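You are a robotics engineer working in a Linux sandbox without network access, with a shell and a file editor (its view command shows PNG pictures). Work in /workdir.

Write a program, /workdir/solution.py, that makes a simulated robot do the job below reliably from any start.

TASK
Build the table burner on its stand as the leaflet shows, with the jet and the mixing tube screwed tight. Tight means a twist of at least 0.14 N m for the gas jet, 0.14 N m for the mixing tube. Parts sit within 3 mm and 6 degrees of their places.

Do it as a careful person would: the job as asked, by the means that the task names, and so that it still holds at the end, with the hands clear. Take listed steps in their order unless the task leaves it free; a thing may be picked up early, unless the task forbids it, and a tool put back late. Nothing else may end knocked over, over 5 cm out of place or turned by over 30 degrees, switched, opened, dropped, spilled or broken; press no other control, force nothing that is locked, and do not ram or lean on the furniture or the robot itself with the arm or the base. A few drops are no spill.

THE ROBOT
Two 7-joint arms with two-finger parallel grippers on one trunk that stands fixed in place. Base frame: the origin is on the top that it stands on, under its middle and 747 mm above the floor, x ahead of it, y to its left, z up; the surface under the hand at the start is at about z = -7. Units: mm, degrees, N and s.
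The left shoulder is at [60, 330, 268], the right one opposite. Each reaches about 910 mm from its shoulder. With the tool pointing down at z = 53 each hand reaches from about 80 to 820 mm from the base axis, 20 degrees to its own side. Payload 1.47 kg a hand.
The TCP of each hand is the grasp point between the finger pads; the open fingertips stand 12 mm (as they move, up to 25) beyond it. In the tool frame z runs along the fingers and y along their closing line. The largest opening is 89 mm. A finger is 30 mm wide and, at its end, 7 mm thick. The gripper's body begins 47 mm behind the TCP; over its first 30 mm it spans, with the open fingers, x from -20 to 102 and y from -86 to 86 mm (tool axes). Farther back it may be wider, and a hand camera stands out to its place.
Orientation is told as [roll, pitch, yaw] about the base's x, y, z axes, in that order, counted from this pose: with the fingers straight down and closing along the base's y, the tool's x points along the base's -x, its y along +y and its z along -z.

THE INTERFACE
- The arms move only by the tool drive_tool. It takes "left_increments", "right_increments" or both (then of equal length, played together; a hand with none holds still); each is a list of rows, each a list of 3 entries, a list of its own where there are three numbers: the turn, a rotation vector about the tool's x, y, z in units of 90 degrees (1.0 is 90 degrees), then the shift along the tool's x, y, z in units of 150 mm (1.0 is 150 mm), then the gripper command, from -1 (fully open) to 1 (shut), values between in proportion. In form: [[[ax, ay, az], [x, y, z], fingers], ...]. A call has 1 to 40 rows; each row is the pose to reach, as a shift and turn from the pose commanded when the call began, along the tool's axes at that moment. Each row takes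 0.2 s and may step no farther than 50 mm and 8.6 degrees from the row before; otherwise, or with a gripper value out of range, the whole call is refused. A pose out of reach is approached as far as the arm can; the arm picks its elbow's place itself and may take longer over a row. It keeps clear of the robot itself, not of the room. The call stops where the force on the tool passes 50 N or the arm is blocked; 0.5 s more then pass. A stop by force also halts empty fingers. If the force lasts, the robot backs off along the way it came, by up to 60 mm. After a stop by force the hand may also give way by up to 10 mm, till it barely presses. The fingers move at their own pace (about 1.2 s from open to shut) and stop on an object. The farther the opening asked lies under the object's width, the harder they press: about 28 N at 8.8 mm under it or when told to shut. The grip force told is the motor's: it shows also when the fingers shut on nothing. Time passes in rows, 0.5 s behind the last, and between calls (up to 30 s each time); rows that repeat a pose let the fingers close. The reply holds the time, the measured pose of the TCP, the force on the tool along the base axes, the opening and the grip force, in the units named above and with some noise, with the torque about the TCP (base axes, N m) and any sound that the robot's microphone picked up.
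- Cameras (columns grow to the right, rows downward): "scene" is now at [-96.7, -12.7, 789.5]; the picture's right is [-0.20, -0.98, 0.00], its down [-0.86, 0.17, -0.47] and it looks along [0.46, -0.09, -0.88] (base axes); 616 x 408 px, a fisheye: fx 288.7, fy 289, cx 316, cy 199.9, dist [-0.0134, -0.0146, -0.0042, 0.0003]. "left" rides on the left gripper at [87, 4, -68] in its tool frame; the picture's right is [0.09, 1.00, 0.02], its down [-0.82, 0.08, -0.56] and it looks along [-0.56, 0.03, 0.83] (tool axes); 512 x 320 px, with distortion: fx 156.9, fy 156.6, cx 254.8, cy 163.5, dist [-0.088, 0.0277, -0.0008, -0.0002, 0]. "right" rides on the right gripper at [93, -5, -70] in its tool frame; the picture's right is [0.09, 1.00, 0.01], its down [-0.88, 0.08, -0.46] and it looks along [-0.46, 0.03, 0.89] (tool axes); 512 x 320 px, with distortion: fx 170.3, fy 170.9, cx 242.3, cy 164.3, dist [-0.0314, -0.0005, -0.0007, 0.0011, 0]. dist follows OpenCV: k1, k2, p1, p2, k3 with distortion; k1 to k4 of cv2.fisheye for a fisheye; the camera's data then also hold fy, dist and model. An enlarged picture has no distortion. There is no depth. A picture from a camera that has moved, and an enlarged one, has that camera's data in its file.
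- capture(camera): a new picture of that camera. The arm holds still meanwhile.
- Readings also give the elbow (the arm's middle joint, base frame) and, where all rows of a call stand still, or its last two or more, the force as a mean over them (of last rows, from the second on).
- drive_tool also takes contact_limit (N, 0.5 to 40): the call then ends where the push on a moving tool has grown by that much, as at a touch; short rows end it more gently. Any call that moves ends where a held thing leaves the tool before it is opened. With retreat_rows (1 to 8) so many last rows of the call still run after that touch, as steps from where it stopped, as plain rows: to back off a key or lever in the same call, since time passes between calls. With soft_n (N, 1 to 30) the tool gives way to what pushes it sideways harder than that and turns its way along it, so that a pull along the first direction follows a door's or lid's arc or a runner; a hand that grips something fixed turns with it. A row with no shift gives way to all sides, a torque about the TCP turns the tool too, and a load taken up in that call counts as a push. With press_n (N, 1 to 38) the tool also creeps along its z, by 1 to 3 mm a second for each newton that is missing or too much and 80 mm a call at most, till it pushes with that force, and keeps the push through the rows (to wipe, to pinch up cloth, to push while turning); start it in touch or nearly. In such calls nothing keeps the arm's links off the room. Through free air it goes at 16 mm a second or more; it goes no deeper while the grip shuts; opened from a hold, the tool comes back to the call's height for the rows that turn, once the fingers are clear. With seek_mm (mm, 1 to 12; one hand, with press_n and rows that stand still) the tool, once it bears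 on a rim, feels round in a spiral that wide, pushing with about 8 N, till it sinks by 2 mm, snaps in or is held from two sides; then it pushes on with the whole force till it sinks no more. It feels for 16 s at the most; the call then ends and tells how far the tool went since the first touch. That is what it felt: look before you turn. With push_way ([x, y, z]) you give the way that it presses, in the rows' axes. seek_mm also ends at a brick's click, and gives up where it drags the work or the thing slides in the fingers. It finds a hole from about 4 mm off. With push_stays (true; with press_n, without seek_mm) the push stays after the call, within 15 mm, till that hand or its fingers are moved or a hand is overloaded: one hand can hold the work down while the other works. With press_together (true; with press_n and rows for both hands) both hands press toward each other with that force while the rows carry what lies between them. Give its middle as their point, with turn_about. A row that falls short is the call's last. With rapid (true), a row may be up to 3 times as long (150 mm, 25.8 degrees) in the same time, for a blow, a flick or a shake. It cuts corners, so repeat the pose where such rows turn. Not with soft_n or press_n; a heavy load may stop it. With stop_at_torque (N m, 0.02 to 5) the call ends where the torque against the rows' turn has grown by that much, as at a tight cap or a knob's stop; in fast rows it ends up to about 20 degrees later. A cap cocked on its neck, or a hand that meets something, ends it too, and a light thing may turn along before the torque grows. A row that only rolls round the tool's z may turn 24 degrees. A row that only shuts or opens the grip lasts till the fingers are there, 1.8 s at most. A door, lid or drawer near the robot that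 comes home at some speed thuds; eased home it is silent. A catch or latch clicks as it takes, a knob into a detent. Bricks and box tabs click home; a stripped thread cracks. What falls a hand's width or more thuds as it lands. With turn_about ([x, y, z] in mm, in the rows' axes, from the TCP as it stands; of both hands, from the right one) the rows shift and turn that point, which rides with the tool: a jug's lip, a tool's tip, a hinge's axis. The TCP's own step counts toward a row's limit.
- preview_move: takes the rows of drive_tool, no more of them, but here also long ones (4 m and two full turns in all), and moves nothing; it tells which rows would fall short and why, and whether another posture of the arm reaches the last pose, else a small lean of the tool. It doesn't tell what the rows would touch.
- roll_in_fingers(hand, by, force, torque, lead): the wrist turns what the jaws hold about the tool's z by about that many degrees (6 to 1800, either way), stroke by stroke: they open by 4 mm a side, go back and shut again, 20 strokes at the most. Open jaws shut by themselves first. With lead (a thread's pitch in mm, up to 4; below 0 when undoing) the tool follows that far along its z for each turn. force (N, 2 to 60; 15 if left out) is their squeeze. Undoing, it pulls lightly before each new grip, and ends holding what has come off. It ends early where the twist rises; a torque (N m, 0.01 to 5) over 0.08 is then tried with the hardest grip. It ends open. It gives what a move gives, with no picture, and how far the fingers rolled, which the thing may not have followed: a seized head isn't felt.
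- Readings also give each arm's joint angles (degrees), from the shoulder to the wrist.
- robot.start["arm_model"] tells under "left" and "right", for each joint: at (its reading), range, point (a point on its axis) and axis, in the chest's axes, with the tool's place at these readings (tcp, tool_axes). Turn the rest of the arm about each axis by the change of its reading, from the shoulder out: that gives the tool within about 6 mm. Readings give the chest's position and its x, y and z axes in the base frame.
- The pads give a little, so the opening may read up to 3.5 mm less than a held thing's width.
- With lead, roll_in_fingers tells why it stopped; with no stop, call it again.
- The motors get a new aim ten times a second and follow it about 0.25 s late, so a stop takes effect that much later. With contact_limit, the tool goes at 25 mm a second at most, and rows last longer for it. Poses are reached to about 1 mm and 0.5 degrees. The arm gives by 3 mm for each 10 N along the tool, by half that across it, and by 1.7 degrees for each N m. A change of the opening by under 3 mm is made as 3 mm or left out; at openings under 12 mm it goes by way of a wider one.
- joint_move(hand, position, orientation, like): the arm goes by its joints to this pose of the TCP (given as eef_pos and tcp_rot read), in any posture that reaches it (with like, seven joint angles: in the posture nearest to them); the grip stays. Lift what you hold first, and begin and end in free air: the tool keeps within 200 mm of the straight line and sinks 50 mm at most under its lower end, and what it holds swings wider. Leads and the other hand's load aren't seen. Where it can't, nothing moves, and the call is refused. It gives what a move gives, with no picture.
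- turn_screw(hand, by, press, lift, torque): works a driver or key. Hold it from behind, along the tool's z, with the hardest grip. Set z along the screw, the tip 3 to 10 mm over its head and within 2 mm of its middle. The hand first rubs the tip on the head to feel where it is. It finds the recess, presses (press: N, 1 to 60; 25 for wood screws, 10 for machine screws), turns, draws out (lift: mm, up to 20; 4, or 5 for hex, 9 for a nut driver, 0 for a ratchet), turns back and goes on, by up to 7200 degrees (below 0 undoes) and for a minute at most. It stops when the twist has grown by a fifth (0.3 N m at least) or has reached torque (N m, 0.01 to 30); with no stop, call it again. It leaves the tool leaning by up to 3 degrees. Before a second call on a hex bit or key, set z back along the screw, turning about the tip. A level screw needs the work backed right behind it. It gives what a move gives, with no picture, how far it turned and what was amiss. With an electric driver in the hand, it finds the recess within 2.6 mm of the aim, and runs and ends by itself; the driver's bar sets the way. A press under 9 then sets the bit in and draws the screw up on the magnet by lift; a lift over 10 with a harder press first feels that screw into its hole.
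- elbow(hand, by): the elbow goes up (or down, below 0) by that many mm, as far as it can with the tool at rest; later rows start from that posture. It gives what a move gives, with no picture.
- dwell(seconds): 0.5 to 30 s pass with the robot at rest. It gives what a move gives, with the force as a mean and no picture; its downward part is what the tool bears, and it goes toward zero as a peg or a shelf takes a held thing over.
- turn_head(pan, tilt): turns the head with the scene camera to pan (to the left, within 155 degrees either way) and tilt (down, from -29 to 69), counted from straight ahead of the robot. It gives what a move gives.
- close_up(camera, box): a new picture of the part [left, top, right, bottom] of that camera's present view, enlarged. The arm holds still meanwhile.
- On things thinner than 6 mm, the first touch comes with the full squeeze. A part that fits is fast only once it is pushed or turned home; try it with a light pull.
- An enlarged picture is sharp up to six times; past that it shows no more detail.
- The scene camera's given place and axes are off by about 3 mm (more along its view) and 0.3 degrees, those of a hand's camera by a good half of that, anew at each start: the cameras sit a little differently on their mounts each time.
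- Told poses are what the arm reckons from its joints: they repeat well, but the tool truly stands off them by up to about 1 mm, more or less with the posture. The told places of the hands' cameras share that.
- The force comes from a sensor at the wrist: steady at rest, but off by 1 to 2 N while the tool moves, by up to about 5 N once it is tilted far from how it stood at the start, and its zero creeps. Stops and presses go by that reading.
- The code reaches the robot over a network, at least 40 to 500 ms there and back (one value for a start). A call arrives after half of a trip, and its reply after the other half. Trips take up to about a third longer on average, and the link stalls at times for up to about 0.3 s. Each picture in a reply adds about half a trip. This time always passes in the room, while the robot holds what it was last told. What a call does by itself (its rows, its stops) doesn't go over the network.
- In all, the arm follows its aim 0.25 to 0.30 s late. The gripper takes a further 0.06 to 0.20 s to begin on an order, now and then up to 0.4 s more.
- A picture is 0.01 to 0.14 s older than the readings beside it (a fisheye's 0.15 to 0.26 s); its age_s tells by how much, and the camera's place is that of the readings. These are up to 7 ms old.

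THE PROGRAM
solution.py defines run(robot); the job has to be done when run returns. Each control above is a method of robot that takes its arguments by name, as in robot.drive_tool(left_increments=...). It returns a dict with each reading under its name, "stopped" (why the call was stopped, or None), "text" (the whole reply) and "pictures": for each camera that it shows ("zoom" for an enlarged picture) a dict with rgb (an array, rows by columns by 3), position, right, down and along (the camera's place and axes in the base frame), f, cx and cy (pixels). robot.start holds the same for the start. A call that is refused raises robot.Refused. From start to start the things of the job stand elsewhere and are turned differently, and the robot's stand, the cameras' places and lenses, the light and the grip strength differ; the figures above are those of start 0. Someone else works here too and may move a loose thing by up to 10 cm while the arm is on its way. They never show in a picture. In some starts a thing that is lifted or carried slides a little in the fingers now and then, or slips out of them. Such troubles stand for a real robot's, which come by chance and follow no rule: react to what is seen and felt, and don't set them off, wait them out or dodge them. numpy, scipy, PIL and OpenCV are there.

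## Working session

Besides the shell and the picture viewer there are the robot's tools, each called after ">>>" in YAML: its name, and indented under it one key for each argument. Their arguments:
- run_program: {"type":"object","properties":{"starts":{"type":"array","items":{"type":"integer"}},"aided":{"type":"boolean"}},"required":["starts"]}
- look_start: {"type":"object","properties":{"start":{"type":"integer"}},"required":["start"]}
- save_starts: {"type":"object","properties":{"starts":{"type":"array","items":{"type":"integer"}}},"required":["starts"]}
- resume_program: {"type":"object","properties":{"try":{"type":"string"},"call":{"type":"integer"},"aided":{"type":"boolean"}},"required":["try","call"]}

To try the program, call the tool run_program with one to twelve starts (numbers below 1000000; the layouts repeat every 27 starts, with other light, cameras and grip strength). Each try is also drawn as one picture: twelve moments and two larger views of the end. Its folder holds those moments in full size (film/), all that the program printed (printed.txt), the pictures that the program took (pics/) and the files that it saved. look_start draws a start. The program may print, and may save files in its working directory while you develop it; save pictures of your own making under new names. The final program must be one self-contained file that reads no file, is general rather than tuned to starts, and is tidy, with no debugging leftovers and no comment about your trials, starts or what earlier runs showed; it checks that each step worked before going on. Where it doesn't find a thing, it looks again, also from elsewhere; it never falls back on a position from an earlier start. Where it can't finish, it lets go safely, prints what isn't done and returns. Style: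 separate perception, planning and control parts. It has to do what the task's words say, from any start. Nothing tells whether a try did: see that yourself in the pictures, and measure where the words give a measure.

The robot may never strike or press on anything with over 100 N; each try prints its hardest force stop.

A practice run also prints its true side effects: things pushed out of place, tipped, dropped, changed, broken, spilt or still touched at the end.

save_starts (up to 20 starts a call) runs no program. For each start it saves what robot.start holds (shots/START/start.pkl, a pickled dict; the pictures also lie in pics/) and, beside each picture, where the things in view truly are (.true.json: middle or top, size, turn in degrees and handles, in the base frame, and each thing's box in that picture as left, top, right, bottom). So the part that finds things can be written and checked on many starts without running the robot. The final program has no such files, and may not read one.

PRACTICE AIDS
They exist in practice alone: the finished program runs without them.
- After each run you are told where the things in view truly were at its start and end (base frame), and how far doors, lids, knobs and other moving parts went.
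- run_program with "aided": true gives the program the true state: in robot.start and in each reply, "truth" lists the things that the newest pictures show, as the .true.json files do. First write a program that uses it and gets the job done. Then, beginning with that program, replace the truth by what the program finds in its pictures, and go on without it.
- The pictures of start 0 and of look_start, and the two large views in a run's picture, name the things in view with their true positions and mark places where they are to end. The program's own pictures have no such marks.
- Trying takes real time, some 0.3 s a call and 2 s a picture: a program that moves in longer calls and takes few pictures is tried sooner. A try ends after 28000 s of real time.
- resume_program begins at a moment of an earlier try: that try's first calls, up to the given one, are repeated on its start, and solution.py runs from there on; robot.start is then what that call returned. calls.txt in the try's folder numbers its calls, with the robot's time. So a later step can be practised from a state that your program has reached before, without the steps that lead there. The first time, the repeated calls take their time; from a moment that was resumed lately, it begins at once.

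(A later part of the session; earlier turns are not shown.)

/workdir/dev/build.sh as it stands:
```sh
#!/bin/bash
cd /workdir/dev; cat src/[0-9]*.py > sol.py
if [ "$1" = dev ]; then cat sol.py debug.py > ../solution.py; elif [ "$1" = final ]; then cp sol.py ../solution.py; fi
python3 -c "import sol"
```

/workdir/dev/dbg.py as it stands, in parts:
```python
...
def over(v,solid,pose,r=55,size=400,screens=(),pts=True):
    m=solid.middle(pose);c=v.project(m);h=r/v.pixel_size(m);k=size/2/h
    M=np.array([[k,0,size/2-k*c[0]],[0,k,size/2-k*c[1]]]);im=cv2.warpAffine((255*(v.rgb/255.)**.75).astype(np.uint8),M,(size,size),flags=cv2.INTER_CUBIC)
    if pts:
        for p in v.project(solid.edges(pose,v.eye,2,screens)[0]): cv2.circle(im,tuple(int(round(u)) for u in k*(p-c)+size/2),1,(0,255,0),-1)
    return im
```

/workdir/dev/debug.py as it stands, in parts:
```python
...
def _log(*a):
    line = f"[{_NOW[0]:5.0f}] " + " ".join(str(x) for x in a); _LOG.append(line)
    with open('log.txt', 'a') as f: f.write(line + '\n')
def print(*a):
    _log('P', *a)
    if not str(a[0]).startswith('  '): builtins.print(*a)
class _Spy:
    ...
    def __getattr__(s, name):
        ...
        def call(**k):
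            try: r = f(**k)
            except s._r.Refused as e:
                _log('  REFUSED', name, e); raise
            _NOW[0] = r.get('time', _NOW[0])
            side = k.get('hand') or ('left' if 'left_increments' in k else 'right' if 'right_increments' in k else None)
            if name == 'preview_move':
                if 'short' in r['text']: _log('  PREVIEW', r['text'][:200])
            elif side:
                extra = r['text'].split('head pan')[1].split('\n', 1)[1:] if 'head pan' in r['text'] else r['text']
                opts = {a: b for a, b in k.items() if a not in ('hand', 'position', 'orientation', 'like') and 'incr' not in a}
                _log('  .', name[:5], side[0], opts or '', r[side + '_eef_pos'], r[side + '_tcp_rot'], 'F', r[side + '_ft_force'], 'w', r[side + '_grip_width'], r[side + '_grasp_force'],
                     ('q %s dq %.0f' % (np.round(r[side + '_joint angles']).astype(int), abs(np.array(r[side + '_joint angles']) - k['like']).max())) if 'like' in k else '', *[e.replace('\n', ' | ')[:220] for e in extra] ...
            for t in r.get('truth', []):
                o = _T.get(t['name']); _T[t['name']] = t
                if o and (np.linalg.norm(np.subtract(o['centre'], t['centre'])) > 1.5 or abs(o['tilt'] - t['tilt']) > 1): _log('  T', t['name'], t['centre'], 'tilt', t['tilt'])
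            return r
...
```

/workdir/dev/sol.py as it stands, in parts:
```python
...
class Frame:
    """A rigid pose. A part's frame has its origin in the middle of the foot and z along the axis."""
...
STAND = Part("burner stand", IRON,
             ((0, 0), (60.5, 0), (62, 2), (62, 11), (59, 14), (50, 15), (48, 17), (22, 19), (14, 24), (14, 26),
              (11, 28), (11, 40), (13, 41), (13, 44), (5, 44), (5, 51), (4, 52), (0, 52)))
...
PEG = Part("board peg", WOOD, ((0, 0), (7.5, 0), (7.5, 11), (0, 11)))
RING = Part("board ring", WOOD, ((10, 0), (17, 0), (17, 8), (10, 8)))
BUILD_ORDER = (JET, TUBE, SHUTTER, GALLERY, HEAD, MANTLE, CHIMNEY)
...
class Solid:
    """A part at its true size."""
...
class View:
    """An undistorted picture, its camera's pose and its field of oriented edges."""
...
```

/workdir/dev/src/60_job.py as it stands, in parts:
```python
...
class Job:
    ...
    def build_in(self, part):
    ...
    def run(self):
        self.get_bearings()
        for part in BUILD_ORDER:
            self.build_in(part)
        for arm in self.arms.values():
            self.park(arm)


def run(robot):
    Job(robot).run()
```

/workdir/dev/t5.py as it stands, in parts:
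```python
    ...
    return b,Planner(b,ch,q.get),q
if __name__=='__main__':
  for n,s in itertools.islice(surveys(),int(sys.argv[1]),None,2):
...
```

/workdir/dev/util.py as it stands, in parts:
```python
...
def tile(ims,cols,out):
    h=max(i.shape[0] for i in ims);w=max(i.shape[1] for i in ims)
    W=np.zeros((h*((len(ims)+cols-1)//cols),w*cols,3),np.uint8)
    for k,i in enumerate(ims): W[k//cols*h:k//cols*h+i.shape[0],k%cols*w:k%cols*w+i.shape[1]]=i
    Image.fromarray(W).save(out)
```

```bash
cd /workdir && ls runs/013_start2 && cut -c1-260 runs/013_start2/log.txt
```

```text
calls.txt
film
film.png
log.txt
pics
printed.txt
rec.pkl
solution.py
[    1]   T table burner parts board [281.0, 262.0, 3.0] tilt 0
[    1]   T table burner parts board [312.0, -330.0, 1.0] tilt 0
[    1]   T table burner parts board [281.0, 262.0, 3.0] tilt 0
[    1]   T table burner parts board [312.0, -330.0, 1.0] tilt 0
[    3]   . joint l  [323.4, 487.3, 321.4] [-0.3, 2.0, 18.6] F [0.1, 0.1, -0.1] w 88.8 0.0 q [  35  -50  -42  128  -30   95 -158] dq 0
[    3]   T table burner parts board [281.0, 262.0, 3.0] tilt 0
[    3]   T table burner parts board [312.0, -330.0, 1.0] tilt 0
[    6]   . joint r  [325.1, -485.7, 321.3] [-0.5, 2.1, -36.1] F [-0.2, 0.0, -0.1] w 88.8 0.0 q [  34  -49  -42  128  -29   94 -141] dq 1
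[    6]   T table burner parts board [281.0, 262.0, 3.0] tilt 0
[    6]   T table burner parts board [312.0, -330.0, 1.0] tilt 0
[    6]   T table burner parts board [281.0, 262.0, 3.0] tilt 0
[    6]   T table burner parts board [312.0, -330.0, 1.0] tilt 0
[    6]   T table burner parts board [281.0, 262.0, 3.0] tilt 0
[    6]   T table burner parts board [312.0, -330.0, 1.0] tilt 0
[    6]   T table burner parts board [281.0, 262.0, 3.0] tilt 0
[    6]  FIND burner stand (array([278.18,  -9.64,  -7.84]), 'az 64 tilt 0.0', 0.83) 0.6s
[    6]  FIND pierced gallery (array([274.6 , 272.82,   4.63]), 'az 100 tilt 0.1', 0.75) 0.5s
[    6]  FIND mixing tube (array([361.81, 340.2 ,  29.7 ]), 'az -76 tilt 101.8', 0.51) 4.2s
[    6]  FIND board ring (array([ 244.57, -295.21,    3.52]), 'az -40 tilt 0.3', 0.68) 0.3s
[    6]  FIND air shutter (array([233.39, 166.68,   4.56]), 'az 50 tilt 0.0', 0.64) 0.3s
[    6]  FIND tall mantle (array([ 271.36, -253.62,    4.85]), 'az 152 tilt 0.1', 0.77) 0.3s
[    6]  FIND clay burner head (array([ 367.52, -280.35,    5.46]), 'az 163 tilt 0.0', 0.76) 0.3s
[    6]  FIND gas jet (array([316.32, 186.11,   5.51]), 'az -136 tilt 0.0', 0.66) 0.3s
[    6]  FIND board peg (array([329.14, 306.  ,   5.27]), 'az 90 tilt 0.0', 0.64) 0.3s
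[    6]  FIND glass chimney (array([ 398.53, -359.04,    2.23]), 'az 138 tilt 0.5', 0.64) 0.5s
[   22]   . joint r  [235.3, 7.7, 178.0] [-0.3, 0.0, -19.9] F [0.4, -0.1, 0.2] w 88.8 0.2 q [ 63 -13   0 140   0  54 -97] dq 0
[   22]   T table burner parts board [312.0, -330.0, 1.0] tilt 0
[   22]   T table burner parts board [281.0, 262.0, 3.0] tilt 0
[   22]   T table burner parts board [312.0, -330.0, 1.0] tilt 0
[   22]  LOC0 calibrate burner stand score 0.65 foot [278.06  -3.91  -9.32] d [-0.19  5.67 -1.48] az -149 tilt 0.2 dang 0.2
[   26]   . joint r  [292.0, 27.7, 99.9] [0.1, -21.9, -109.9] F [0.0, -0.1, -0.1] w 88.8 0.1 q [ 60  18   0 114  -4  69  -9] dq 0
[   26]   T table burner parts board [281.0, 262.0, 3.0] tilt 0
[   26]   T table burner parts board [312.0, -330.0, 1.0] tilt 0
[   26]   T table burner parts board [281.0, 262.0, 3.0] tilt 0
[   26]   T table burner parts board [312.0, -330.0, 1.0] tilt 0
[   26]  LOC1 calibrate burner stand score 0.56 foot [278.38  -6.94  -9.33] d [ 0.19  2.58 -1.49] az -92 tilt 0.2 dang 0.2
[   29]   . joint r  [251.1, -20.2, 95.6] [0.0, 22.2, -160.0] F [0.5, 0.1, -0.1] w 88.8 0.2 q [ 55 -13   5 161 -41  20  78] dq 3
[   29]   T table burner parts board [281.0, 262.0, 3.0] tilt 0
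[   29]   T table burner parts board [312.0, -330.0, 1.0] tilt 0
[   29]   T table burner parts board [281.0, 262.0, 3.0] tilt 0
[   29]   T table burner parts board [312.0, -330.0, 1.0] tilt 0
[   29]  LOC2 calibrate burner stand score 0.74 foot [277.4   -7.48  -9.03] d [-0.8   2.09 -1.19] az -111 tilt 0.1 dang 0.1
[   32]   . joint r  [316.7, -24.1, 109.1] [0.1, -18.1, 159.9] F [0.1, -0.3, -0.4] w 88.8 0.1 q [ 52   3  -9 134  21  53  48] dq 10
[   32]   T table burner parts board [281.0, 262.0, 3.0] tilt 0
[   32]   T table burner parts board [312.0, -330.0, 1.0] tilt 0
[   32]   T table burner parts board [281.0, 262.0, 3.0] tilt 0
[   32]   T table burner parts board [312.0, -330.0, 1.0] tilt 0
[   32]  LOC3 calibrate burner stand score 0.67 foot [275.91  -7.25  -8.71] d [-2.31  2.37 -0.86] az -177 tilt 0.1 dang 0.1
[   35]   . joint r  [273.0, 4.0, 94.9] [-0.1, 10.1, 110.0] F [0.2, 0.0, 0.0] w 88.8 0.1 q [ 63   3  -2 137 -10  48 138] dq 2
[   35]   T table burner parts board [281.0, 262.0, 3.0] tilt 0
[   35]   T table burner parts board [312.0, -330.0, 1.0] tilt 0
[   35]   T table burner parts board [281.0, 262.0, 3.0] tilt 0
[   35]   T table burner parts board [312.0, -330.0, 1.0] tilt 0
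[   35]  LOC4 calibrate burner stand score 0.63 foot [275.16  -5.86  -8.85] d [-2.99  3.74 -1.01] az -38 tilt 0.1 dang 0.1
[   35]  CAL [276.93  -5.64  18.5 ] scale 1.0414 [-1.59 -0.41  0.08] [-0.02 -0.08 -0.  ] miss 0.31
[   38]   . joint r  [324.0, -487.3, 321.4] [2.2, 0.7, 45.0] F [0.0, -0.6, -0.5] w 88.8 0.0 q [ 30 -47 -40 128 -27  93 135] dq 5
[   38]   T table burner parts board [281.0, 262.0, 3.0] tilt 0
[   40]   . joint l  [239.9, -19.4, 180.4] [0.2, -0.2, 19.8] F [0.0, 0.4, -0.4] w 88.8 0.0 q [ 63 -11   0 137   0  54 -97] dq 0
[   40]   T table burner parts board [312.0, -330.0, 1.0] tilt 0
[   40]   T table burner parts board [281.0, 262.0, 3.0] tilt 0
[   40]   T table burner parts board [312.0, -330.0, 1.0] tilt 0
[   40]  LOC5 calibrate burner stand score 0.77 foot [281.13  -6.25 -13.37] d [ 2.82  3.3  -5.53] az -147 tilt 0.3 dang 0.3
[   43]   . joint l  [286.0, -42.6, 104.7] [0.1, -22.1, 110.0] F [-1.0, 0.7, 0.7] w 88.8 0.1 q [ 59  19   2 111  -4  71  -7] dq 2
[   43]   T table burner parts board [281.0, 262.0, 3.0] tilt 0
[   43]   T table burner parts board [312.0, -330.0, 1.0] tilt 0
[   43]   T table burner parts board [281.0, 262.0, 3.0] tilt 0
[   43]  LOC6 calibrate burner stand score 0.77 foot [276.97  -0.44 -11.39] d [-1.21  9.16 -3.55] az -88 tilt 0.1 dang 0.1
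[   46]   . joint l  [247.2, 11.1, 93.8] [0.1, 21.9, 140.0] F [0.8, -0.5, -0.7] w 88.8 0.1 q [ 83 -14 -28 162 -52  14  63] dq 4
[   46]   T table burner parts board [312.0, -330.0, 1.0] tilt 0
[   46]   T table burner parts board [281.0, 262.0, 3.0] tilt 0
[   46]   T table burner parts board [312.0, -330.0, 1.0] tilt 0
[   46]  LOC7 calibrate burner stand score 0.84 foot [277.07  -3.53 -13.89] d [-1.15  6.04 -6.04] az -118 tilt 0.1 dang 0.2
[   49]   . joint l  [313.3, -14.1, 113.9] [-0.3, -18.0, -179.8] F [-0.4, 0.9, -0.3] w 88.8 0.0 q [ 45  10   2 124  15  60  39] dq 1
[   49]   T table burner parts board [281.0, 262.0, 3.0] tilt 0
[   49]   T table burner parts board [312.0, -330.0, 1.0] tilt 0
[   49]   T table burner parts board [281.0, 262.0, 3.0] tilt 0
[   49]   T table burner parts board [312.0, -330.0, 1.0] tilt 0
[   49]  LOC8 calibrate burner stand score 0.75 foot [271.96  -3.64 -12.08] d [-6.26  5.96 -4.24] az -138 tilt 0.1 dang 0.1
[   52]   . joint l  [274.3, -31.8, 95.4] [0.1, 10.2, -110.0] F [-0.4, 0.1, 0.1] w 88.8 0.0 q [ 61   7   1 131 -10  49 140] dq 2
[   52]   T table burner parts board [281.0, 262.0, 3.0] tilt 0
[   52]   T table burner parts board [312.0, -330.0, 1.0] tilt 0
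[   52]   T table burner parts board [281.0, 262.0, 3.0] tilt 0
[   52]   T table burner parts board [312.0, -330.0, 1.0] tilt 0
[   52]  LOC9 calibrate burner stand score 0.72 foot [274.12  -7.28 -13.56] d [-4.07  2.3  -5.72] az -93 tilt 0.1 dang 0.1
[   52]  CAL [276.8   -5.79  18.8 ] scale 1.0286 [ 1.7   0.14 -2.69] [0.08 0.07 0.  ] miss 0.35
[   55]   . joint l  [322.8, 487.7, 321.6] [-2.0, 0.4, -43.6] F [-0.2, 0.4, -0.4] w 88.8 0.1 q [ 30 -47 -40 129 -27  93 136] dq 5
[   55]   T table burner parts board [281.0, 262.0, 3.0] tilt 0
[   55]   T table burner parts board [312.0, -330.0, 1.0] tilt 0
[   55]   T table burner parts board [281.0, 262.0, 3.0] tilt 0
[   55]   T table burner parts board [312.0, -330.0, 1.0] tilt 0
[   55]   T table burner parts board [281.0, 262.0, 3.0] tilt 0
[   55]   T table burner parts board [312.0, -330.0, 1.0] tilt 0
[   55]   T table burner parts board [281.0, 262.0, 3.0] tilt 0
[   55]  FIND pierced gallery (array([272.72, 276.49,   6.02]), 'az -142 tilt 0.4', 0.77) 0.5s
[   55]  FIND mixing tube (array([361.95, 345.37,  27.16]), 'az -76 tilt 102.2', 0.49) 4.1s
[   55]  FIND board ring (array([ 244.59, -291.71,    0.3 ]), 'az -42 tilt 0.2', 0.75) 0.3s
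[   55]  FIND air shutter (array([232.95, 171.22,   2.06]), 'az -66 tilt 0.1', 0.66) 0.4s
[   55]  FIND tall mantle (array([ 270.97, -250.  ,    2.47]), 'az -66 tilt 0.1', 0.77) 0.4s
[   55]  FIND clay burner head (array([ 367.44, -276.63,    2.57]), 'az -164 tilt 0.0', 0.76) 0.3s
[   55]  FIND gas jet (array([316.39, 190.85,   2.5 ]), 'az -152 tilt 0.1', 0.64) 0.4s
[   55]  FIND board peg (array([329.43, 311.33,   1.98]), 'az 17 tilt 0.0', 0.69) 0.3s
[   55]  FIND glass chimney (array([ 396.27, -353.63,    2.83]), 'az 170 tilt 0.2', 0.64) 0.5s
[   55]  GRASPS gas jet 208 0.4s right cost 2.1 w 26.9 slant 0 lean 0 camup 0.0 fit True [ 0.    0.   27.41]
[   66]   . joint r  [481.4, -174.8, 379.5] [-7.0, 7.5, 91.1] F [0.0, -0.2, 0.2] w 88.8 0.1 q [ 45  -9 -18 102 -13  83 117] dq 2
[   66]   T table burner parts board [312.0, -330.0, 1.0] tilt 0
[   69]   . joint r  [316.4, 189.7, 104.4] [0.0, -0.1, 139.9] F [0.0, -0.2, 0.2] w 88.8 0.1 q [ 63  28   1 100   0  52 104] dq 1
[   69]   T table burner parts board [281.0, 262.0, 3.0] tilt 0
[   69]  LOC10 inspect gas jet score 0.85 foot [316.17 189.63   3.58] d [-0.21 -1.22  1.08] az -112 tilt 0.0 dang 0.0
[   69]  GRASPS gas jet 209 0.4s right cost 1.2 w 26.9 slant 0 lean 0 camup 0.0 fit True [ 0.    0.   27.41]
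[   72]   . drive r  [316.5, 190.8, 104.2] [0.0, -0.1, 139.9] F [-0.1, -0.1, 0.1] w 88.8 0.0 
[   72]  LOC11 inspect gas jet score 0.85 foot [316.09 189.7    3.13] d [-0.08  0.06 -0.46] az -159 tilt 0.1 dang 0.0
[   75]   . drive r  [315.8, 190.6, 104.2] [-0.2, 0.1, 140.1] F [-0.4, -0.2, 0.0] w 40.4 0.1 
[   76]   . drive r  [316.4, 189.7, 59.4] [-0.2, 0.1, 140.1] F [-0.1, -0.2, 0.0] w 40.4 0.0 
[   79]   . drive r {'contact_limit': 4} [315.4, 189.4, 31.0] [-0.2, 0.1, 140.1] F [0.1, 0.0, 0.1] w 40.4 0.0 
[   81]   . drive r  [315.4, 189.3, 31.2] [0.2, -0.2, 140.1] F [-0.1, -0.1, 0.0] w 26.0 20.0 
[   81]   T mixing tube [383.0, 315.0, 15.0] tilt 98
[   82]   . drive r  [315.2, 189.2, 78.8] [0.2, -0.2, 140.1] F [-0.2, -0.2, -0.1] w 20.0 0.1  stopped in row 5 (right hand): the held thing left the tool; the commanded pose is now the measured one
[   82] Traceback (most recent call last):
  File "solution.py", line 1401, in run
    try: _run(_Spy(robot))
         ~~~~^^^^^^^^^^^^^
  File "solution.py", line 1333, in run
    Job(robot).run()
    ~~~~~~~~~~~~~~^^
  File "solution.py", line 1327, in run
    self.build_in(part)
    ~~~~~~~~~~~~~^^^^^^
  File "solution.py", line 1317, in build_in
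    arm, grip = self.take(part)
                ~~~~~~~~~^^^^^^
  File "solution.py", line 1267, in take
    arm.glide(arm.tool.shifted(50 * UP), 12)
    ~~~~~~~~~^^^^^^^^^^^^^^^^^^^^^^^^^^^^^^^
  File "solution.py", line 1076, in glide
    raise Setback(f"the {self.side} hand fell short: {stopped}")
<run_path>.Setback: the right hand fell short: stopped in row 5 (right hand): the held thing left the tool; the commanded pose is now the measured one
```

View /workdir/runs/013_start2/film.png

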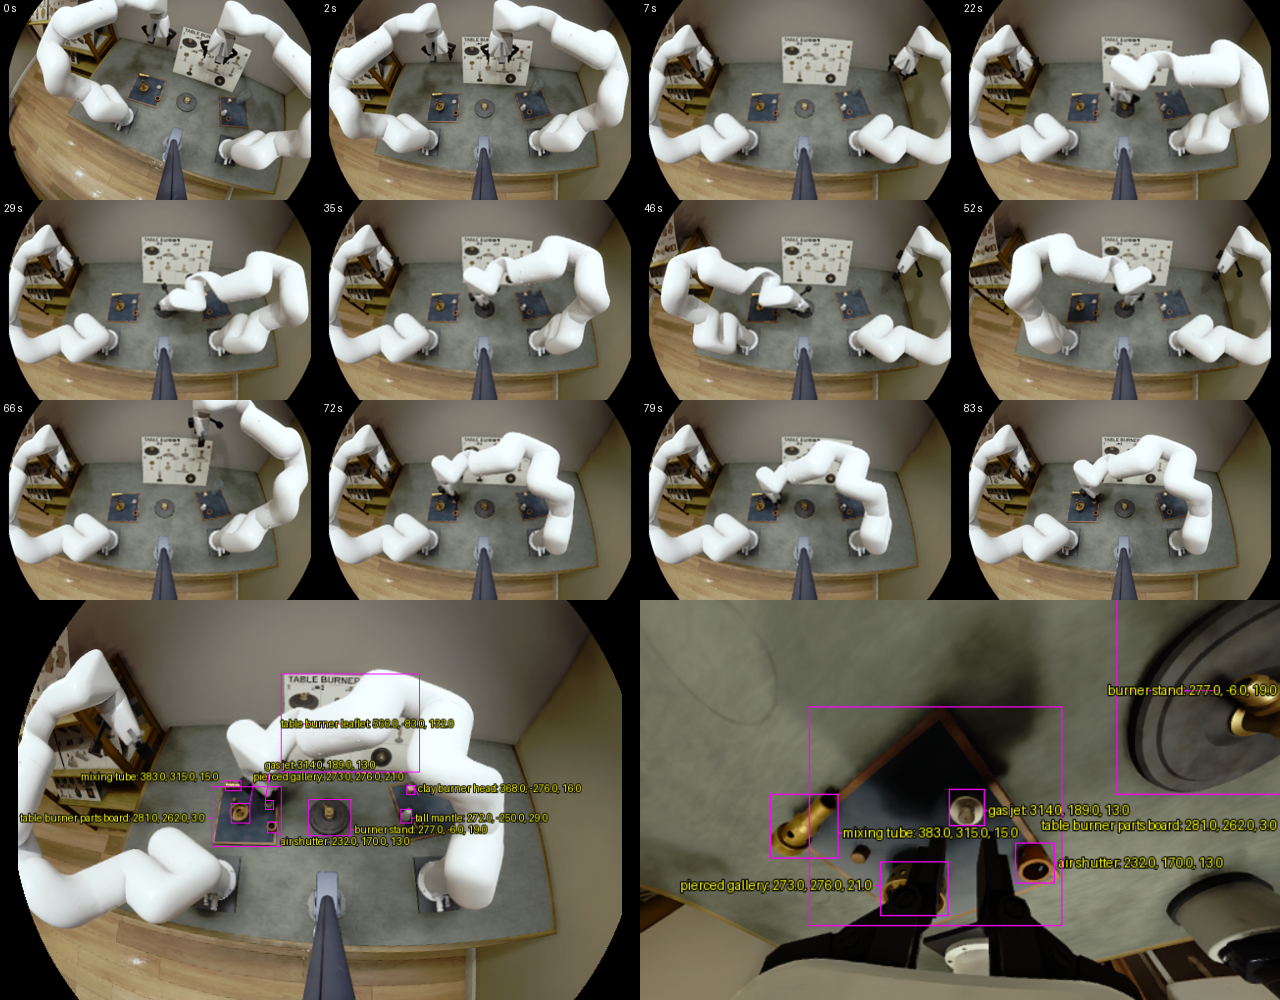

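```bash
cd /workdir && cat dev/dbg.py dev/util.py; ls runs/013_start2/pics | tail -30; cat runs/013_start2/printed.txt | tail -5; tail -12 runs/013_start2/calls.txt | cut -c1-200
```

```text
import numpy as np,cv2
from util import tile
def over(v,solid,pose,r=55,size=400,screens=(),pts=True):
    m=solid.middle(pose);c=v.project(m);h=r/v.pixel_size(m);k=size/2/h
    M=np.array([[k,0,size/2-k*c[0]],[0,k,size/2-k*c[1]]]);im=cv2.warpAffine((255*(v.rgb/255.)**.75).astype(np.uint8),M,(size,size),flags=cv2.INTER_CUBIC)
    if pts:
        for p in v.project(solid.edges(pose,v.eye,2,screens)[0]): cv2.circle(im,tuple(int(round(u)) for u in k*(p-c)+size/2),1,(0,255,0),-1)
    return im
import json, numpy as np, cv2
from PIL import Image
def load(f):
    d=json.load(open(f.replace('.png','.json')))
    for k in ('position','right','down','along'): d[k]=np.array(d[k],float)
    d['rgb']=np.array(Image.open(f).convert('RGB'));return d
def rect(pic,o,ax,rr,z0,z1,k=10,gain=1.0):
    from base import project
    o=np.array(o,float);ax=np.array(ax,float)
    u=np.cross(ax,o-pic['position']);u/=np.linalg.norm(u)
    r=np.arange(-rr,rr,1/k);z=np.arange(z1,z0,-1/k)
    P=o+r[None,:,None]*u+z[:,None,None]*ax
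    uv=project(pic,P.reshape(-1,3)).reshape(len(z),len(r),2).astype(np.float32)
    im=cv2.remap(pic['rgb'],uv[...,0],uv[...,1],cv2.INTER_CUBIC)
    im=(255*(im/255.)**(1/gain)).astype(np.uint8)
    ov=im.copy()
    for a in range(-int(rr//5)*5,int(rr),5):
        x=int((a+rr)*k);cv2.line(ov,(x,0),(x,im.shape[0]),(0,255,255),1);cv2.putText(im,str(a),(x+1,10),0,0.35,(255,255,0));cv2.putText(ov,str(a),(x+1,10),0,0.35,(255,255,0))
    for a in range(int(z0//5)*5,int(z1),5):
        y=int((z1-a)*k);cv2.line(ov,(0,y),(im.shape[1],y),(0,255,255),1);cv2.putText(im,str(a),(1,y-1),0,0.35,(255,255,0));cv2.putText(ov,str(a),(1,y-1),0,0.35,(255,255,0))
    return cv2.addWeighted(im,0.8,ov,0.2,0)
def tile(ims,cols,out):
    h=max(i.shape[0] for i in ims);w=max(i.shape[1] for i in ims)
    W=np.zeros((h*((len(ims)+cols-1)//cols),w*cols,3),np.uint8)
    for k,i in enumerate(ims): W[k//cols*h:k//cols*h+i.shape[0],k%cols*w:k%cols*w+i.shape[1]]=i
    Image.fromarray(W).save(out)
011_zoom.json
011_zoom.png
013_zoom.json
013_zoom.png
016_zoom.json
016_zoom.png
018_zoom.json
018_zoom.png
021_zoom.json
021_zoom.png
024_zoom.json
024_zoom.png
027_zoom.json
027_zoom.png
030_zoom.json
030_zoom.png
032_zoom.json
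032_zoom.png
035_zoom.json
035_zoom.png
037_zoom.json
037_zoom.png
038_zoom.json
038_zoom.png
039_zoom.json
039_zoom.png
044_zoom.json
044_zoom.png
049_zoom.json
049_zoom.png
  File "solution.py", line 1076, in glide
    raise Setback(f"the {self.side} hand fell short: {stopped}")
<run_path>.Setback: the right hand fell short: stopped in row 5 (right hand): the held thing left the tool; the commanded pose is now the measured one

real 94 s, cpu 24 s, sim 82 s
34 68.9 s joint_move
35 69.1 s preview_move
36 69.3 s close_up
37 70.1 s preview_move
38 72.1 s drive_tool
39 72.3 s preview_move
40 72.6 s close_up
41 75.0 s drive_tool
42 76.3 s drive_tool
43 78.9 s drive_tool
44 80.9 s drive_tool
45 82.5 s drive_tool
```

```bash
cd /workdir/dev && cat > rv.py <<'EOF'
"""rv.py RUN idx... : overlay of recorded locate calls"""
import sys,pickle,numpy as np,cv2
from sol import *
from dbg import over
from util import tile
PARTS={p.name:p for p in (STAND,PEG,RING)+BUILD_ORDER}
def load(run): return pickle.load(open(f'/workdir/runs/{run}/rec.pkl','rb'))
def mk(r):
    v=View(r['pic']); v.camera=Frame(*r['cam']); v.eye=v.camera.origin
    s=Solid(PARTS[r['part']],r['scale'])
    scr=[(Solid(PARTS[n],r['scale']),Frame(o,a)) for n,o,a in r['screens']]
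    return v,s,scr
if __name__=='__main__':
    R=load(sys.argv[1]); ims=[]
    raw='raw' in sys.argv
    size=next((int(a[1:]) for a in sys.argv[2:] if a[0]=='s' and a[1:].isdigit()),400)
    idx=[int(a) for a in sys.argv[2:] if a.lstrip('-').isdigit()]
    for i in idx:
        r=R[i]; v,s,scr=mk(r); rr=math.hypot(s.radius,s.length/2)+8
        for pts in ([False,True] if raw else [True]):
            im=over(v,s,Frame(*r['pose']),rr,size,scr,pts)
            cv2.putText(im,f"{i} {r['who']} {r['part'][-7:]} {r['score']:.2f}",(2,12),0,0.45,(255,255,0)); ims.append(im)
    tile(ims,min(len(ims),1600//size),'/tmp/o.png')
EOF
python3 rv.py 013_start2 10 11 raw
```

```text
(no output)
```

View /tmp/o.png

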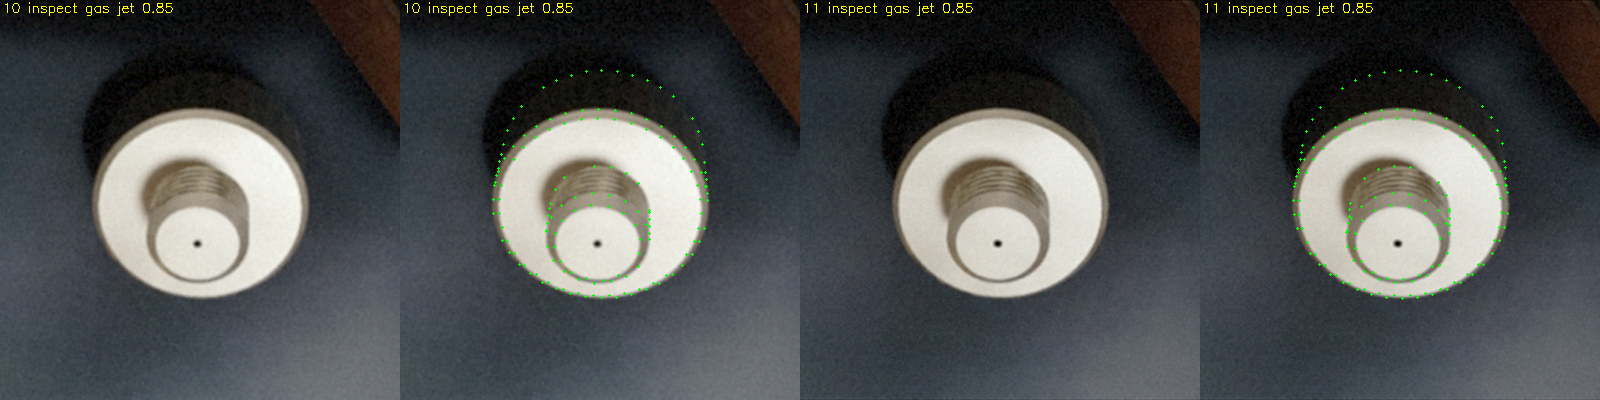

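```bash
cd /workdir/dev && python3 - <<'EOF'
p='src/60_job.py'; s=open(p).read()
s=s.replace("""        for part in BUILD_ORDER:
            self.build_in(part)
""","""        for part in BUILD_ORDER:
            for _ in range(3):
                try:
                    self.build_in(part)
                    break
                except Setback as setback:
                    print(setback)
""")
open(p,'w').write(s)
p='debug.py'; s=open(p).read()
s=s.replace("""                o = _T.get(t['name']); _T[t['name']] = t
                if o and (np.linalg.norm(np.subtract(o['centre'], t['centre'])) > 1.5 or abs(o['tilt'] - t['tilt']) > 1): _log('  T', t['name'], t['centre'], 'tilt', t['tilt'])""",
"""                o = _T.setdefault(t['name'], t)
                if 'board' not in t['name'] and (np.linalg.norm(np.subtract(o['centre'], t['centre'])) > 0.5 or abs(o['tilt'] - t['tilt']) > 0.5): _log('  T', t['name'], t['centre'], 'tilt', t['tilt']); _T[t['name']] = t""")
open(p,'w').write(s)
EOF
./build.sh dev
```

```text
(no output)
```

>>> run_program:
  starts: [2]
  aided: true

```text
start 2: the program ran to its end; ended at 1044 s after 595 calls; force stops 0; side effects: none; picture: runs/014_start2/film.png
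truly, at the start (base frame, mm): burner stand middle [277.0, -6.0, 19.0], turned -58.0 degrees; air shutter middle [232.0, 170.0, 13.0], turned -32.0 degrees; pierced gallery middle [273.0, 276.0, 21.0], turned -148.0 degrees; clay burner head middle [368.0, -276.0, 16.0], turned -160.0 degrees; tall mantle middle [272.0, -250.0, 29.0], turned -13.0 degrees; glass chimney middle [398.0, -353.0, 59.0], turned 43.0 degrees; gas jet middle [315.0, 190.0, 13.0], turned 34.0 degrees; mixing tube middle [370.0, 314.0, 15.0], turned -79.0 degrees; table burner leaflet middle [566.0, -83.0, 132.0], turned -93.0 degrees; table burner parts board middle [281.0, 262.0, 3.0], turned -89.0 degrees; table burner parts board middle [312.0, -330.0, 1.0], turned -78.0 degrees
truly, at the end (base frame, mm): burner stand middle [277.0, -6.0, 19.0], turned -58.0 degrees; air shutter middle [276.0, -6.0, 73.0], turned -55.0 degrees; pierced gallery middle [277.0, -6.0, 119.0], turned -166.0 degrees; clay burner head middle [277.0, -6.0, 141.0], turned -91.0 degrees; tall mantle middle [163.0, 111.0, 5.0], turned 75.0 degrees; glass chimney middle [277.0, -5.0, 176.0], turned 103.0 degrees; gas jet middle [277.0, -6.0, 49.0], turned 136.0 degrees; mixing tube middle [277.0, -6.0, 84.0], turned -103.0 degrees; table burner parts board middle [312.0, -330.0, 1.0], turned -78.0 degrees; table burner parts board middle [281.0, 262.0, 3.0], turned -89.0 degrees
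the right hand fell short: None
the right hand fell short: None
the right hand fell short: None
the right hand fell short: None
the right hand fell short: None
the right hand fell short: None
the right hand fell short: None
the right hand fell short: None
the right hand fell short: None
the left hand fell short: None
the right hand fell short: None
the right hand fell short: None
the right hand fell short: None
the right hand fell short: None
the right hand fell short: None
real 1618 s, cpu 80 s, sim 1044 s
```

```bash
cd /workdir && grep -v "FIND\|calibrate" runs/014_start2/log.txt | sed -n 14,140p | cut -c1-200
```

```text
[   53]   . joint l  [273.8, -31.5, 95.3] [-0.1, 10.2, -110.2] F [-0.3, 0.3, 0.2] w 88.8 0.0 q [ 62   7   1 131 -10  49 140] dq 1
[   53]  CAL [276.85  -5.8   18.39] scale 1.0307 [ 1.59 -0.05 -2.71] [0.12 0.14 0.01] miss 0.34
[   56]   . joint l  [323.2, 487.2, 321.4] [-2.2, 0.7, -43.8] F [-0.1, 0.4, -0.2] w 88.8 0.0 q [ 30 -47 -40 128 -27  93 136] dq 5
[   56]  GRASPS gas jet 208 0.4s right cost 2.1 w 26.9 slant 0 lean 0 camup 0.0 fit True [ 0.    0.   27.41]
[   68]   . joint r  [481.4, -172.4, 378.4] [-6.6, 7.8, 91.5] F [-0.3, -0.2, 0.1] w 88.8 0.0 q [ 46  -8 -18 102 -12  84 117] dq 2
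[   70]   . joint r  [315.3, 189.1, 103.5] [0.1, 0.2, 140.1] F [-0.3, -0.4, 0.3] w 88.8 0.1 q [ 64  28   0 100   0  52 104] dq 0
[   70]  LOC10 inspect gas jet score 0.82 foot [316.03 189.76   3.78] d [-0.37 -1.19  1.49] az -168 tilt 0.0 dang 0.0
[   70]  GRASPS gas jet 209 0.4s right cost 1.1 w 26.9 slant 0 lean 0 camup 0.0 fit True [ 0.    0.   27.41]
[   73]   . drive r  [316.7, 191.3, 106.1] [-0.4, -0.2, 140.1] F [-0.2, -0.2, -0.1] w 88.8 0.0 
[   73]  LOC11 inspect gas jet score 0.85 foot [316.09 190.06   3.41] d [ 0.07  0.3  -0.37] az -145 tilt 0.0 dang 0.0
[   76]   . drive r  [316.7, 191.2, 106.1] [-0.4, -0.2, 140.1] F [-0.2, -0.2, -0.1] w 40.4 0.1 
[   77]   . drive r  [316.1, 190.5, 59.4] [0.0, 0.0, 139.9] F [-0.1, -0.1, 0.0] w 40.4 0.1 
[   80]   . drive r {'contact_limit': 4} [316.1, 189.8, 31.0] [0.0, 0.0, 139.8] F [-0.1, -0.3, 0.2] w 40.4 0.0 
[   82]   . drive r  [316.1, 189.8, 31.1] [0.0, 0.0, 139.9] F [-0.1, -0.3, 0.2] w 26.0 20.4 
[   82]   T gas jet [316.0, 190.0, 13.0] tilt 0
[   82]   T mixing tube [382.0, 315.0, 15.0] tilt 98
[   84]   . drive r  [315.8, 189.4, 80.8] [0.0, 0.0, 139.9] F [0.0, -0.4, -0.9] w 26.0 20.4 
[   84]   T gas jet [315.0, 190.0, 63.0] tilt 0
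[   84]   T mixing tube [383.0, 315.0, 15.0] tilt 98
[   85]   . joint r  [276.5, -6.3, 98.5] [0.1, 0.1, 149.9] F [-0.2, -0.3, -0.9] w 26.0 20.6 q [ 56  -3   0 144   0  39  87] dq 0
[   85]   T gas jet [276.0, -6.0, 80.0] tilt 0
[   85]  LOC12 inspect_grip gas jet score 0.76 foot [276.47  -5.38  69.7 ] d [-0.03  0.73 -1.11] az 161 tilt 0.3 dang 0.2
[   85]  INHAND [-0.54 -0.83 28.79] [ -0.18   0.15 -57.3 ]
[   85]  LOC13 inspect_built burner stand score 0.57 foot [277.46  -5.53  -7.27] d [0.58 0.15 1.2 ] az -70 tilt 0.1 dang 0.1
[   88]   . drive r  [277.6, -6.0, 85.8] [0.2, 0.1, 149.9] F [0.0, -0.5, -0.4] w 26.0 20.7 
[   88]   T gas jet [277.0, -6.0, 68.0] tilt 0
[   88]  LOC14 inspect_grip gas jet score 0.75 foot [277.17  -5.73  57.51] d [-0.43 -0.62  0.51] az 168 tilt 0.6 dang 0.3
[   88]  INHAND [-0.56 -0.12 28.29] [ -0.44   0.38 -57.3 ]
[   88]  LOC15 inspect_built burner stand score 0.55 foot [277.09  -5.53  -7.35] d [0.27 0.11 1.11] az -49 tilt 0.2 dang 0.2
[   90]   . drive r  [277.7, -6.1, 76.4] [0.2, 0.1, 149.9] F [-0.1, -0.1, -0.4] w 26.0 20.4 
[   90]   T gas jet [277.0, -6.0, 58.0] tilt 0
[   92]   . drive r {'contact_limit': 3} [277.6, -6.0, 70.4] [0.2, 0.1, 149.9] F [-0.2, -0.3, 0.1] w 26.0 20.7  stopped in row 8 (right hand): the force on the tool changed by as much as was asked; th
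[   92]   T gas jet [277.0, -6.0, 52.0] tilt 0
[   92] P    INSERT gas jet 3 True [-0.06 -0.02  4.98] [-0.2 -0.3  0.1] rim 8.289556129453786
[  155]   . roll_ r {'by': 1800, 'torque': 0.2, 'lead': 1.5} [277.1, -5.6, 66.4] [0.2, -0.3, 80.2] F [-0.2, -0.2, 0.0] w 40.8 0.0  fingers rolled: 970.0 | strokes: 6
[  155]   T gas jet [277.0, -6.0, 49.0] tilt 0
[  155] P    SCREW False [-0.56  0.38  0.98]
[  157]   . drive r  [277.1, -5.7, 66.4] [0.2, -0.3, 80.1] F [-0.1, -0.2, 0.0] w 40.8 0.2 
[  159]   . drive r  [277.1, -5.8, 123.9] [0.2, -0.4, 80.1] F [-0.2, -0.4, 0.3] w 40.8 0.0 
[  159]  LOC16 inspect_built gas jet score 0.82 foot [276.96  -6.54  39.19] d [-0.27 -0.75  2.07] az 85 tilt 0.5 dang 0.5
[  162]   . joint r  [325.1, -485.8, 321.7] [1.8, 1.4, 30.1] F [0.1, -0.2, 0.0] w 40.8 0.1 q [ 30 -46 -40 128 -27  93 150] dq 5
[  162]  GRASPS mixing tube 27 6.7s left cost 9.5 w 22.8 slant 102 lean 15 camup 0.0 fit False [29.77  0.   15.94]
[  176]   . joint l  [417.3, 327.7, 102.5] [-14.8, 0.3, -80.6] F [-0.4, 0.7, -0.4] w 88.8 0.0 q [  4   1  -4 136   2  57  97] dq 4
[  176]  LOC17 inspect mixing tube score 0.74 foot [381.13 347.41  17.8 ] d [-9.   -7.56  8.9 ] az -87 tilt 98.1 dang 5.4
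[  176]  GRASPS mixing tube 39 9.5s left cost 7.0 w 16.6 slant 35 lean 64 camup 0.9 fit False [22.21  0.   58.52]
[  188]   . joint l  [394.5, 268.6, 119.5] [-30.0, 24.0, -94.9] F [-1.1, 1.7, 0.1] w 88.8 0.0 q [ 37  14 -19 121  -9  81 113] dq 1
[  190]   . joint l  [403.5, 215.6, 57.7] [-30.8, 59.8, -112.3] F [-2.7, 1.4, 1.3] w 88.8 0.1 q [ 72  43 -35 111 -16  84 129] dq 0
[  190]  LOC18 inspect mixing tube score 0.78 foot [381.07 348.64  18.58] d [0.03 1.22 0.9 ] az -87 tilt 97.9 dang 0.3
[  193]   . drive l  [403.4, 215.6, 58.6] [-30.7, 59.7, -112.2] F [-2.7, 1.5, 1.7] w 30.4 0.0 
[  195]   . drive l  [394.0, 257.1, 39.4] [-30.7, 59.7, -112.2] F [-2.4, 1.6, 1.6] w 30.4 0.2 
[  198]   . drive l {'contact_limit': 4} [388.4, 286.6, 25.1] [-29.6, 59.4, -111.2] F [-2.6, 1.4, 1.7] w 30.4 0.1 
[  199]   . drive l  [388.3, 286.5, 25.1] [-29.6, 59.4, -111.2] F [-2.9, 1.3, 2.0] w 16.0 18.1 
[  201]   . drive l  [388.9, 286.4, 75.5] [-29.5, 59.3, -111.1] F [-2.7, 1.6, 0.3] w 16.0 17.7 
[  201]   T mixing tube [384.0, 315.0, 65.0] tilt 98
[  201]   REFUSED joint_move it found no way there; nothing moved
[  207]   . joint l  [485.3, 435.0, 97.1] [-0.1, -35.3, 110.4] F [-1.4, 1.2, -0.4] w 16.0 18.2 q [  4  15  -3 124 -37  61 -45] dq 1
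[  207]   T mixing tube [480.0, 449.0, 70.0] tilt 0
[  207]  LOC19 inspect_grip mixing tube score 0.66 foot [479.35 450.95  36.74] d [-0.89  1.34  0.59] az 160 tilt 0.3 dang 0.1
[  207]  INHAND [20.99  0.12 59.1 ] [-33.26   0.13 -46.66]
[  209]   . drive l  [485.6, 434.5, 58.1] [0.5, -35.4, 109.7] F [-1.3, 1.3, -0.4] w 16.0 17.9 
[  209]   T mixing tube [480.0, 448.0, 31.0] tilt 1
[  212]   . drive l {'contact_limit': 3} [486.0, 433.6, 52.0] [0.5, -35.4, 110.2] F [-1.5, 1.5, 1.2] w 16.0 17.8  stopped in row 11 (left hand): the force on the tool changed by as much as was asked; 
[  212]   T mixing tube [480.0, 448.0, 25.0] tilt 1
[  214]   . drive l  [486.0, 433.6, 51.9] [0.5, -35.4, 110.2] F [-1.2, 1.4, 1.0] w 30.8 0.0 
[  214]   T mixing tube [480.0, 448.0, 25.0] tilt 0
[  216]   . drive l  [499.2, 401.3, 100.3] [0.4, -35.4, 110.2] F [-1.5, 1.2, 0.8] w 30.8 0.0 
[  216]  GRASPS mixing tube 97 0.3s left cost 0.9 w 22.8 slant 0 lean 0 camup -0.0 fit True [ 0.    0.   39.45]
[  218]   . joint l  [479.9, 450.3, 136.8] [0.1, 0.0, 150.2] F [0.0, 0.1, -0.4] w 30.8 0.1 q [ -9   1  -7 132   0  47 -46] dq 7
[  218]  LOC20 inspect mixing tube score 0.84 foot [479.88 448.21  -9.29] d [-0.17 -1.72 -0.82] az 132 tilt 0.1 dang 0.1
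[  218]  GRASPS mixing tube 97 0.3s left cost 0.7 w 22.8 slant 0 lean 0 camup -0.0 fit True [ 0.    0.   39.45]
[  221]   . drive l  [479.7, 448.1, 135.5] [0.1, -0.1, 150.1] F [0.0, 0.1, -0.3] w 30.8 0.2 
[  221]  LOC21 inspect mixing tube score 0.86 foot [479.72 447.85  -9.43] d [-0.2  -0.29 -0.14] az 117 tilt 0.1 dang 0.1
[  223]   . drive l  [479.7, 448.2, 135.6] [0.1, -0.1, 149.6] F [-0.2, 0.1, -0.3] w 36.8 0.0 
[  224]   . drive l  [480.2, 447.5, 90.8] [0.1, 0.0, 150.1] F [-0.1, 0.4, 0.0] w 36.8 0.0 
[  228]   . drive l {'contact_limit': 4} [479.7, 448.2, 30.1] [-0.5, 0.1, 150.1] F [0.1, 0.3, -0.2] w 36.8 0.2 
[  230]   . drive l  [479.8, 448.3, 30.3] [-0.5, 0.1, 150.1] F [0.1, 0.2, -0.1] w 22.8 25.4 
[  232]   . drive l  [479.7, 447.8, 80.6] [-0.5, 0.1, 150.1] F [-0.1, 0.2, -1.5] w 22.8 25.3 
[  232]   T mixing tube [480.0, 448.0, 75.0] tilt 0
[  235]   . joint l  [276.5, -5.7, 123.7] [-0.7, 0.0, 80.1] F [0.2, 0.4, -1.3] w 22.4 24.8 q [ 52  -5   5 141   0  43 -42] dq 5
[  235]   T mixing tube [277.0, -6.0, 118.0] tilt 0
[  235]  LOC22 inspect_grip mixing tube score 0.62 foot [277.79  -5.02  83.44] d [ 1.65  0.99 -0.53] az 105 tilt 0.4 dang 0.5
[  235]  INHAND [-0.89 -0.66 40.27] [ -0.4   -0.52 -57.3 ]
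[  235]  LOC23 inspect_built gas jet score 0.84 foot [277.06  -5.7   37.08] d [-0.18  0.06 -0.05] az 100 tilt 0.3 dang 0.3
[  238]   . drive l  [276.7, -5.6, 111.0] [-0.7, 0.0, 80.1] F [-0.2, 0.1, -1.3] w 22.4 24.9 
[  238]   T mixing tube [277.0, -6.0, 105.0] tilt 0
[  238]  LOC24 inspect_grip mixing tube score 0.59 foot [277.21  -5.37  70.74] d [-0.79 -0.52  0.  ] az 115 tilt 0.3 dang 0.1
[  238]  INHAND [-0.31  0.02 40.26] [ -0.26  -0.52 -57.3 ]
[  238]  LOC25 inspect_built gas jet score 0.90 foot [277.02  -5.53  36.94] d [-0.2   0.18 -0.18] az 6 tilt 0.1 dang 0.1
[  240]   . drive l  [276.0, -6.2, 101.7] [-0.7, 0.0, 80.1] F [0.0, 0.5, -1.4] w 22.4 25.2 
[  240]   T mixing tube [276.0, -7.0, 96.0] tilt 0
[  243]   . drive l {'contact_limit': 3} [276.5, -5.9, 93.6] [-0.7, -0.1, 80.2] F [0.9, 2.0, -0.2] w 22.0 24.4  stopped in row 10 (left hand): the force on the tool changed by as much as was asked; th
[  243]   T mixing tube [277.0, -6.0, 88.0] tilt 0
[  243] P    INSERT mixing tube 3 True [-0.03 -0.14  2.75] [ 0.9  2.  -0.2] rim 8.289556129453793
[  312]   . roll_ l {'by': 1800, 'torque': 0.2, 'lead': 1.5} [276.5, -6.1, 89.5] [-0.4, 0.0, 33.1] F [0.1, 0.1, -0.4] w 34.8 0.1  fingers rolled: 959.0 | strokes: 8 | stopped: the twist at the wrist r
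[  312]   T mixing tube [277.0, -6.0, 84.0] tilt 0
[  312] P    SCREW True [-0.03 -0.34 -1.35]
[  314]   . drive l  [276.5, -6.0, 89.5] [-0.4, 0.0, 33.1] F [0.0, 0.2, -0.2] w 37.6 0.1 
[  316]   . drive l  [276.1, -6.0, 181.3] [-0.4, 0.0, 33.1] F [0.0, 0.1, -0.4] w 37.6 0.0 
[  316]  LOC26 inspect_built mixing tube score 0.85 foot [276.79  -5.43  50.28] d [-0.23  0.03 -0.31] az -64 tilt 0.1 dang 0.1
[  319]   . joint l  [323.6, 487.1, 321.5] [1.7, 1.1, 83.0] F [-0.3, 0.2, -0.3] w 37.6 0.1 q [ 33 -49 -41 128 -29  94 -95] dq 2
[  319]  GRASPS air shutter 105 0.4s right cost 1.5 w 30.5 slant 0 lean 0 camup 0.0 fit True [ 0.    0.   35.01]
[  324]   . joint r  [462.1, -172.2, 364.7] [-3.0, 19.7, 117.4] F [-0.1, -0.3, -0.2] w 40.8 0.0 q [ 35 -12  -3 109 -21  82  98] dq 1
[  326]   . joint r  [232.8, 170.5, 102.6] [0.1, 0.1, -150.0] F [-0.1, -0.4, -0.2] w 40.8 0.0 q [ 41  23  32 112 -17  49  52] dq 1
[  326]  LOC27 inspect air shutter score 0.69 foot [233.02 170.22   3.14] d [ 0.05 -1.1   1.37] az -58 tilt 0.2 dang 0.1
[  326]  GRASPS air shutter 104 0.4s right cost 0.8 w 30.5 slant 0 lean 0 camup 0.0 fit True [ 0.    0.   35.01]
[  329]   . drive r  [232.5, 171.5, 103.6] [0.1, 0.1, -150.0] F [0.0, -0.1, -0.2] w 40.8 0.0 
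[  329]  LOC28 inspect air shutter score 0.73 foot [233.43 170.9    4.09] d [0.41 0.69 0.95] az 170 tilt 0.0 dang 0.1
[  331]   . drive r  [232.8, 170.5, 103.7] [-0.2, -0.3, -150.0] F [0.0, -0.4, 0.0] w 44.8 0.0 
[  333]   . drive r  [233.8, 171.2, 58.6] [0.0, 0.3, -150.0] F [-0.1, -0.4, 0.0] w 44.8 0.2 
[  335]   . drive r {'contact_limit': 4} [233.7, 170.8, 39.1] [-0.2, -0.2, -150.0] F [0.0, -0.5, 0.2] w 44.8 0.0 
[  338]   . drive r  [233.9, 171.0, 39.5] [-0.2, -0.2, -150.0] F [0.0, -0.4, 0.5] w 30.4 25.3 
[  340]   . drive r  [233.5, 171.1, 89.0] [-0.2, -0.2, -150.0] F [-0.2, -0.4, -0.7] w 30.4 25.6 
[  340]   T air shutter [232.0, 170.0, 62.0] tilt 0
[  341]   . joint r  [272.6, 77.8, 204.1] [4.4, 1.7, -159.1] F [0.0, -0.3, -0.7] w 30.4 24.8 q [ 46   1  19 120  -5  61  46] dq 3
[  341]   T air shutter [273.0, 76.0, 177.0] tilt 5
[  343]   . joint r  [277.3, -5.5, 176.3] [-0.1, -0.2, -169.8] F [0.1, -0.7, -0.9] w 30.4 25.7 q [ 54 -11   2 138   1  53  45] dq 1
[  343]   T air shutter [276.0, -6.0, 149.0] tilt 0
[  343]  LOC29 inspect_grip air shutter score 0.71 foot [276.39  -5.74 139.83] d [-0.31 -0.23 -1.06] az 11 tilt 0.7 dang 0.7
[  343]  INHAND [-0.81  0.14 36.47] [  0.53  -0.11 -57.3 ]
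[  343]  LOC30 inspect_built mixing tube score 0.75 foot [276.96  -5.55  51.22] d [-0.27 -0.19  0.63] az -137 tilt 0.4 dang 0.4
[  345]   . drive r  [277.4, -5.6, 164.0] [0.0, -0.2, -169.8] F [-0.2, -0.4, -0.4] w 30.4 25.8 
[  345]   T air shutter [276.0, -6.0, 137.0] tilt 0
[  345]  LOC31 inspect_grip air shutter score 0.72 foot [276.17  -5.89 127.64] d [-0.31  0.01  0.11] az 13 tilt 0.9 dang 0.2
[  345]  INHAND [-1.13  0.06 36.37] [  0.68  -0.04 -57.3 ]
[  345]  LOC32 inspect_built mixing tube score 0.74 foot [276.81  -5.58  50.81] d [-0.4  -0.21  0.22] az -137 tilt 0.4 dang 0.4
[  347]   . drive r  [277.5, -5.9, 155.2] [0.0, -0.2, -169.8] F [-0.4, -0.4, -0.7] w 30.4 25.5 
[  347]   T air shutter [276.0, -6.0, 128.0] tilt 0
```

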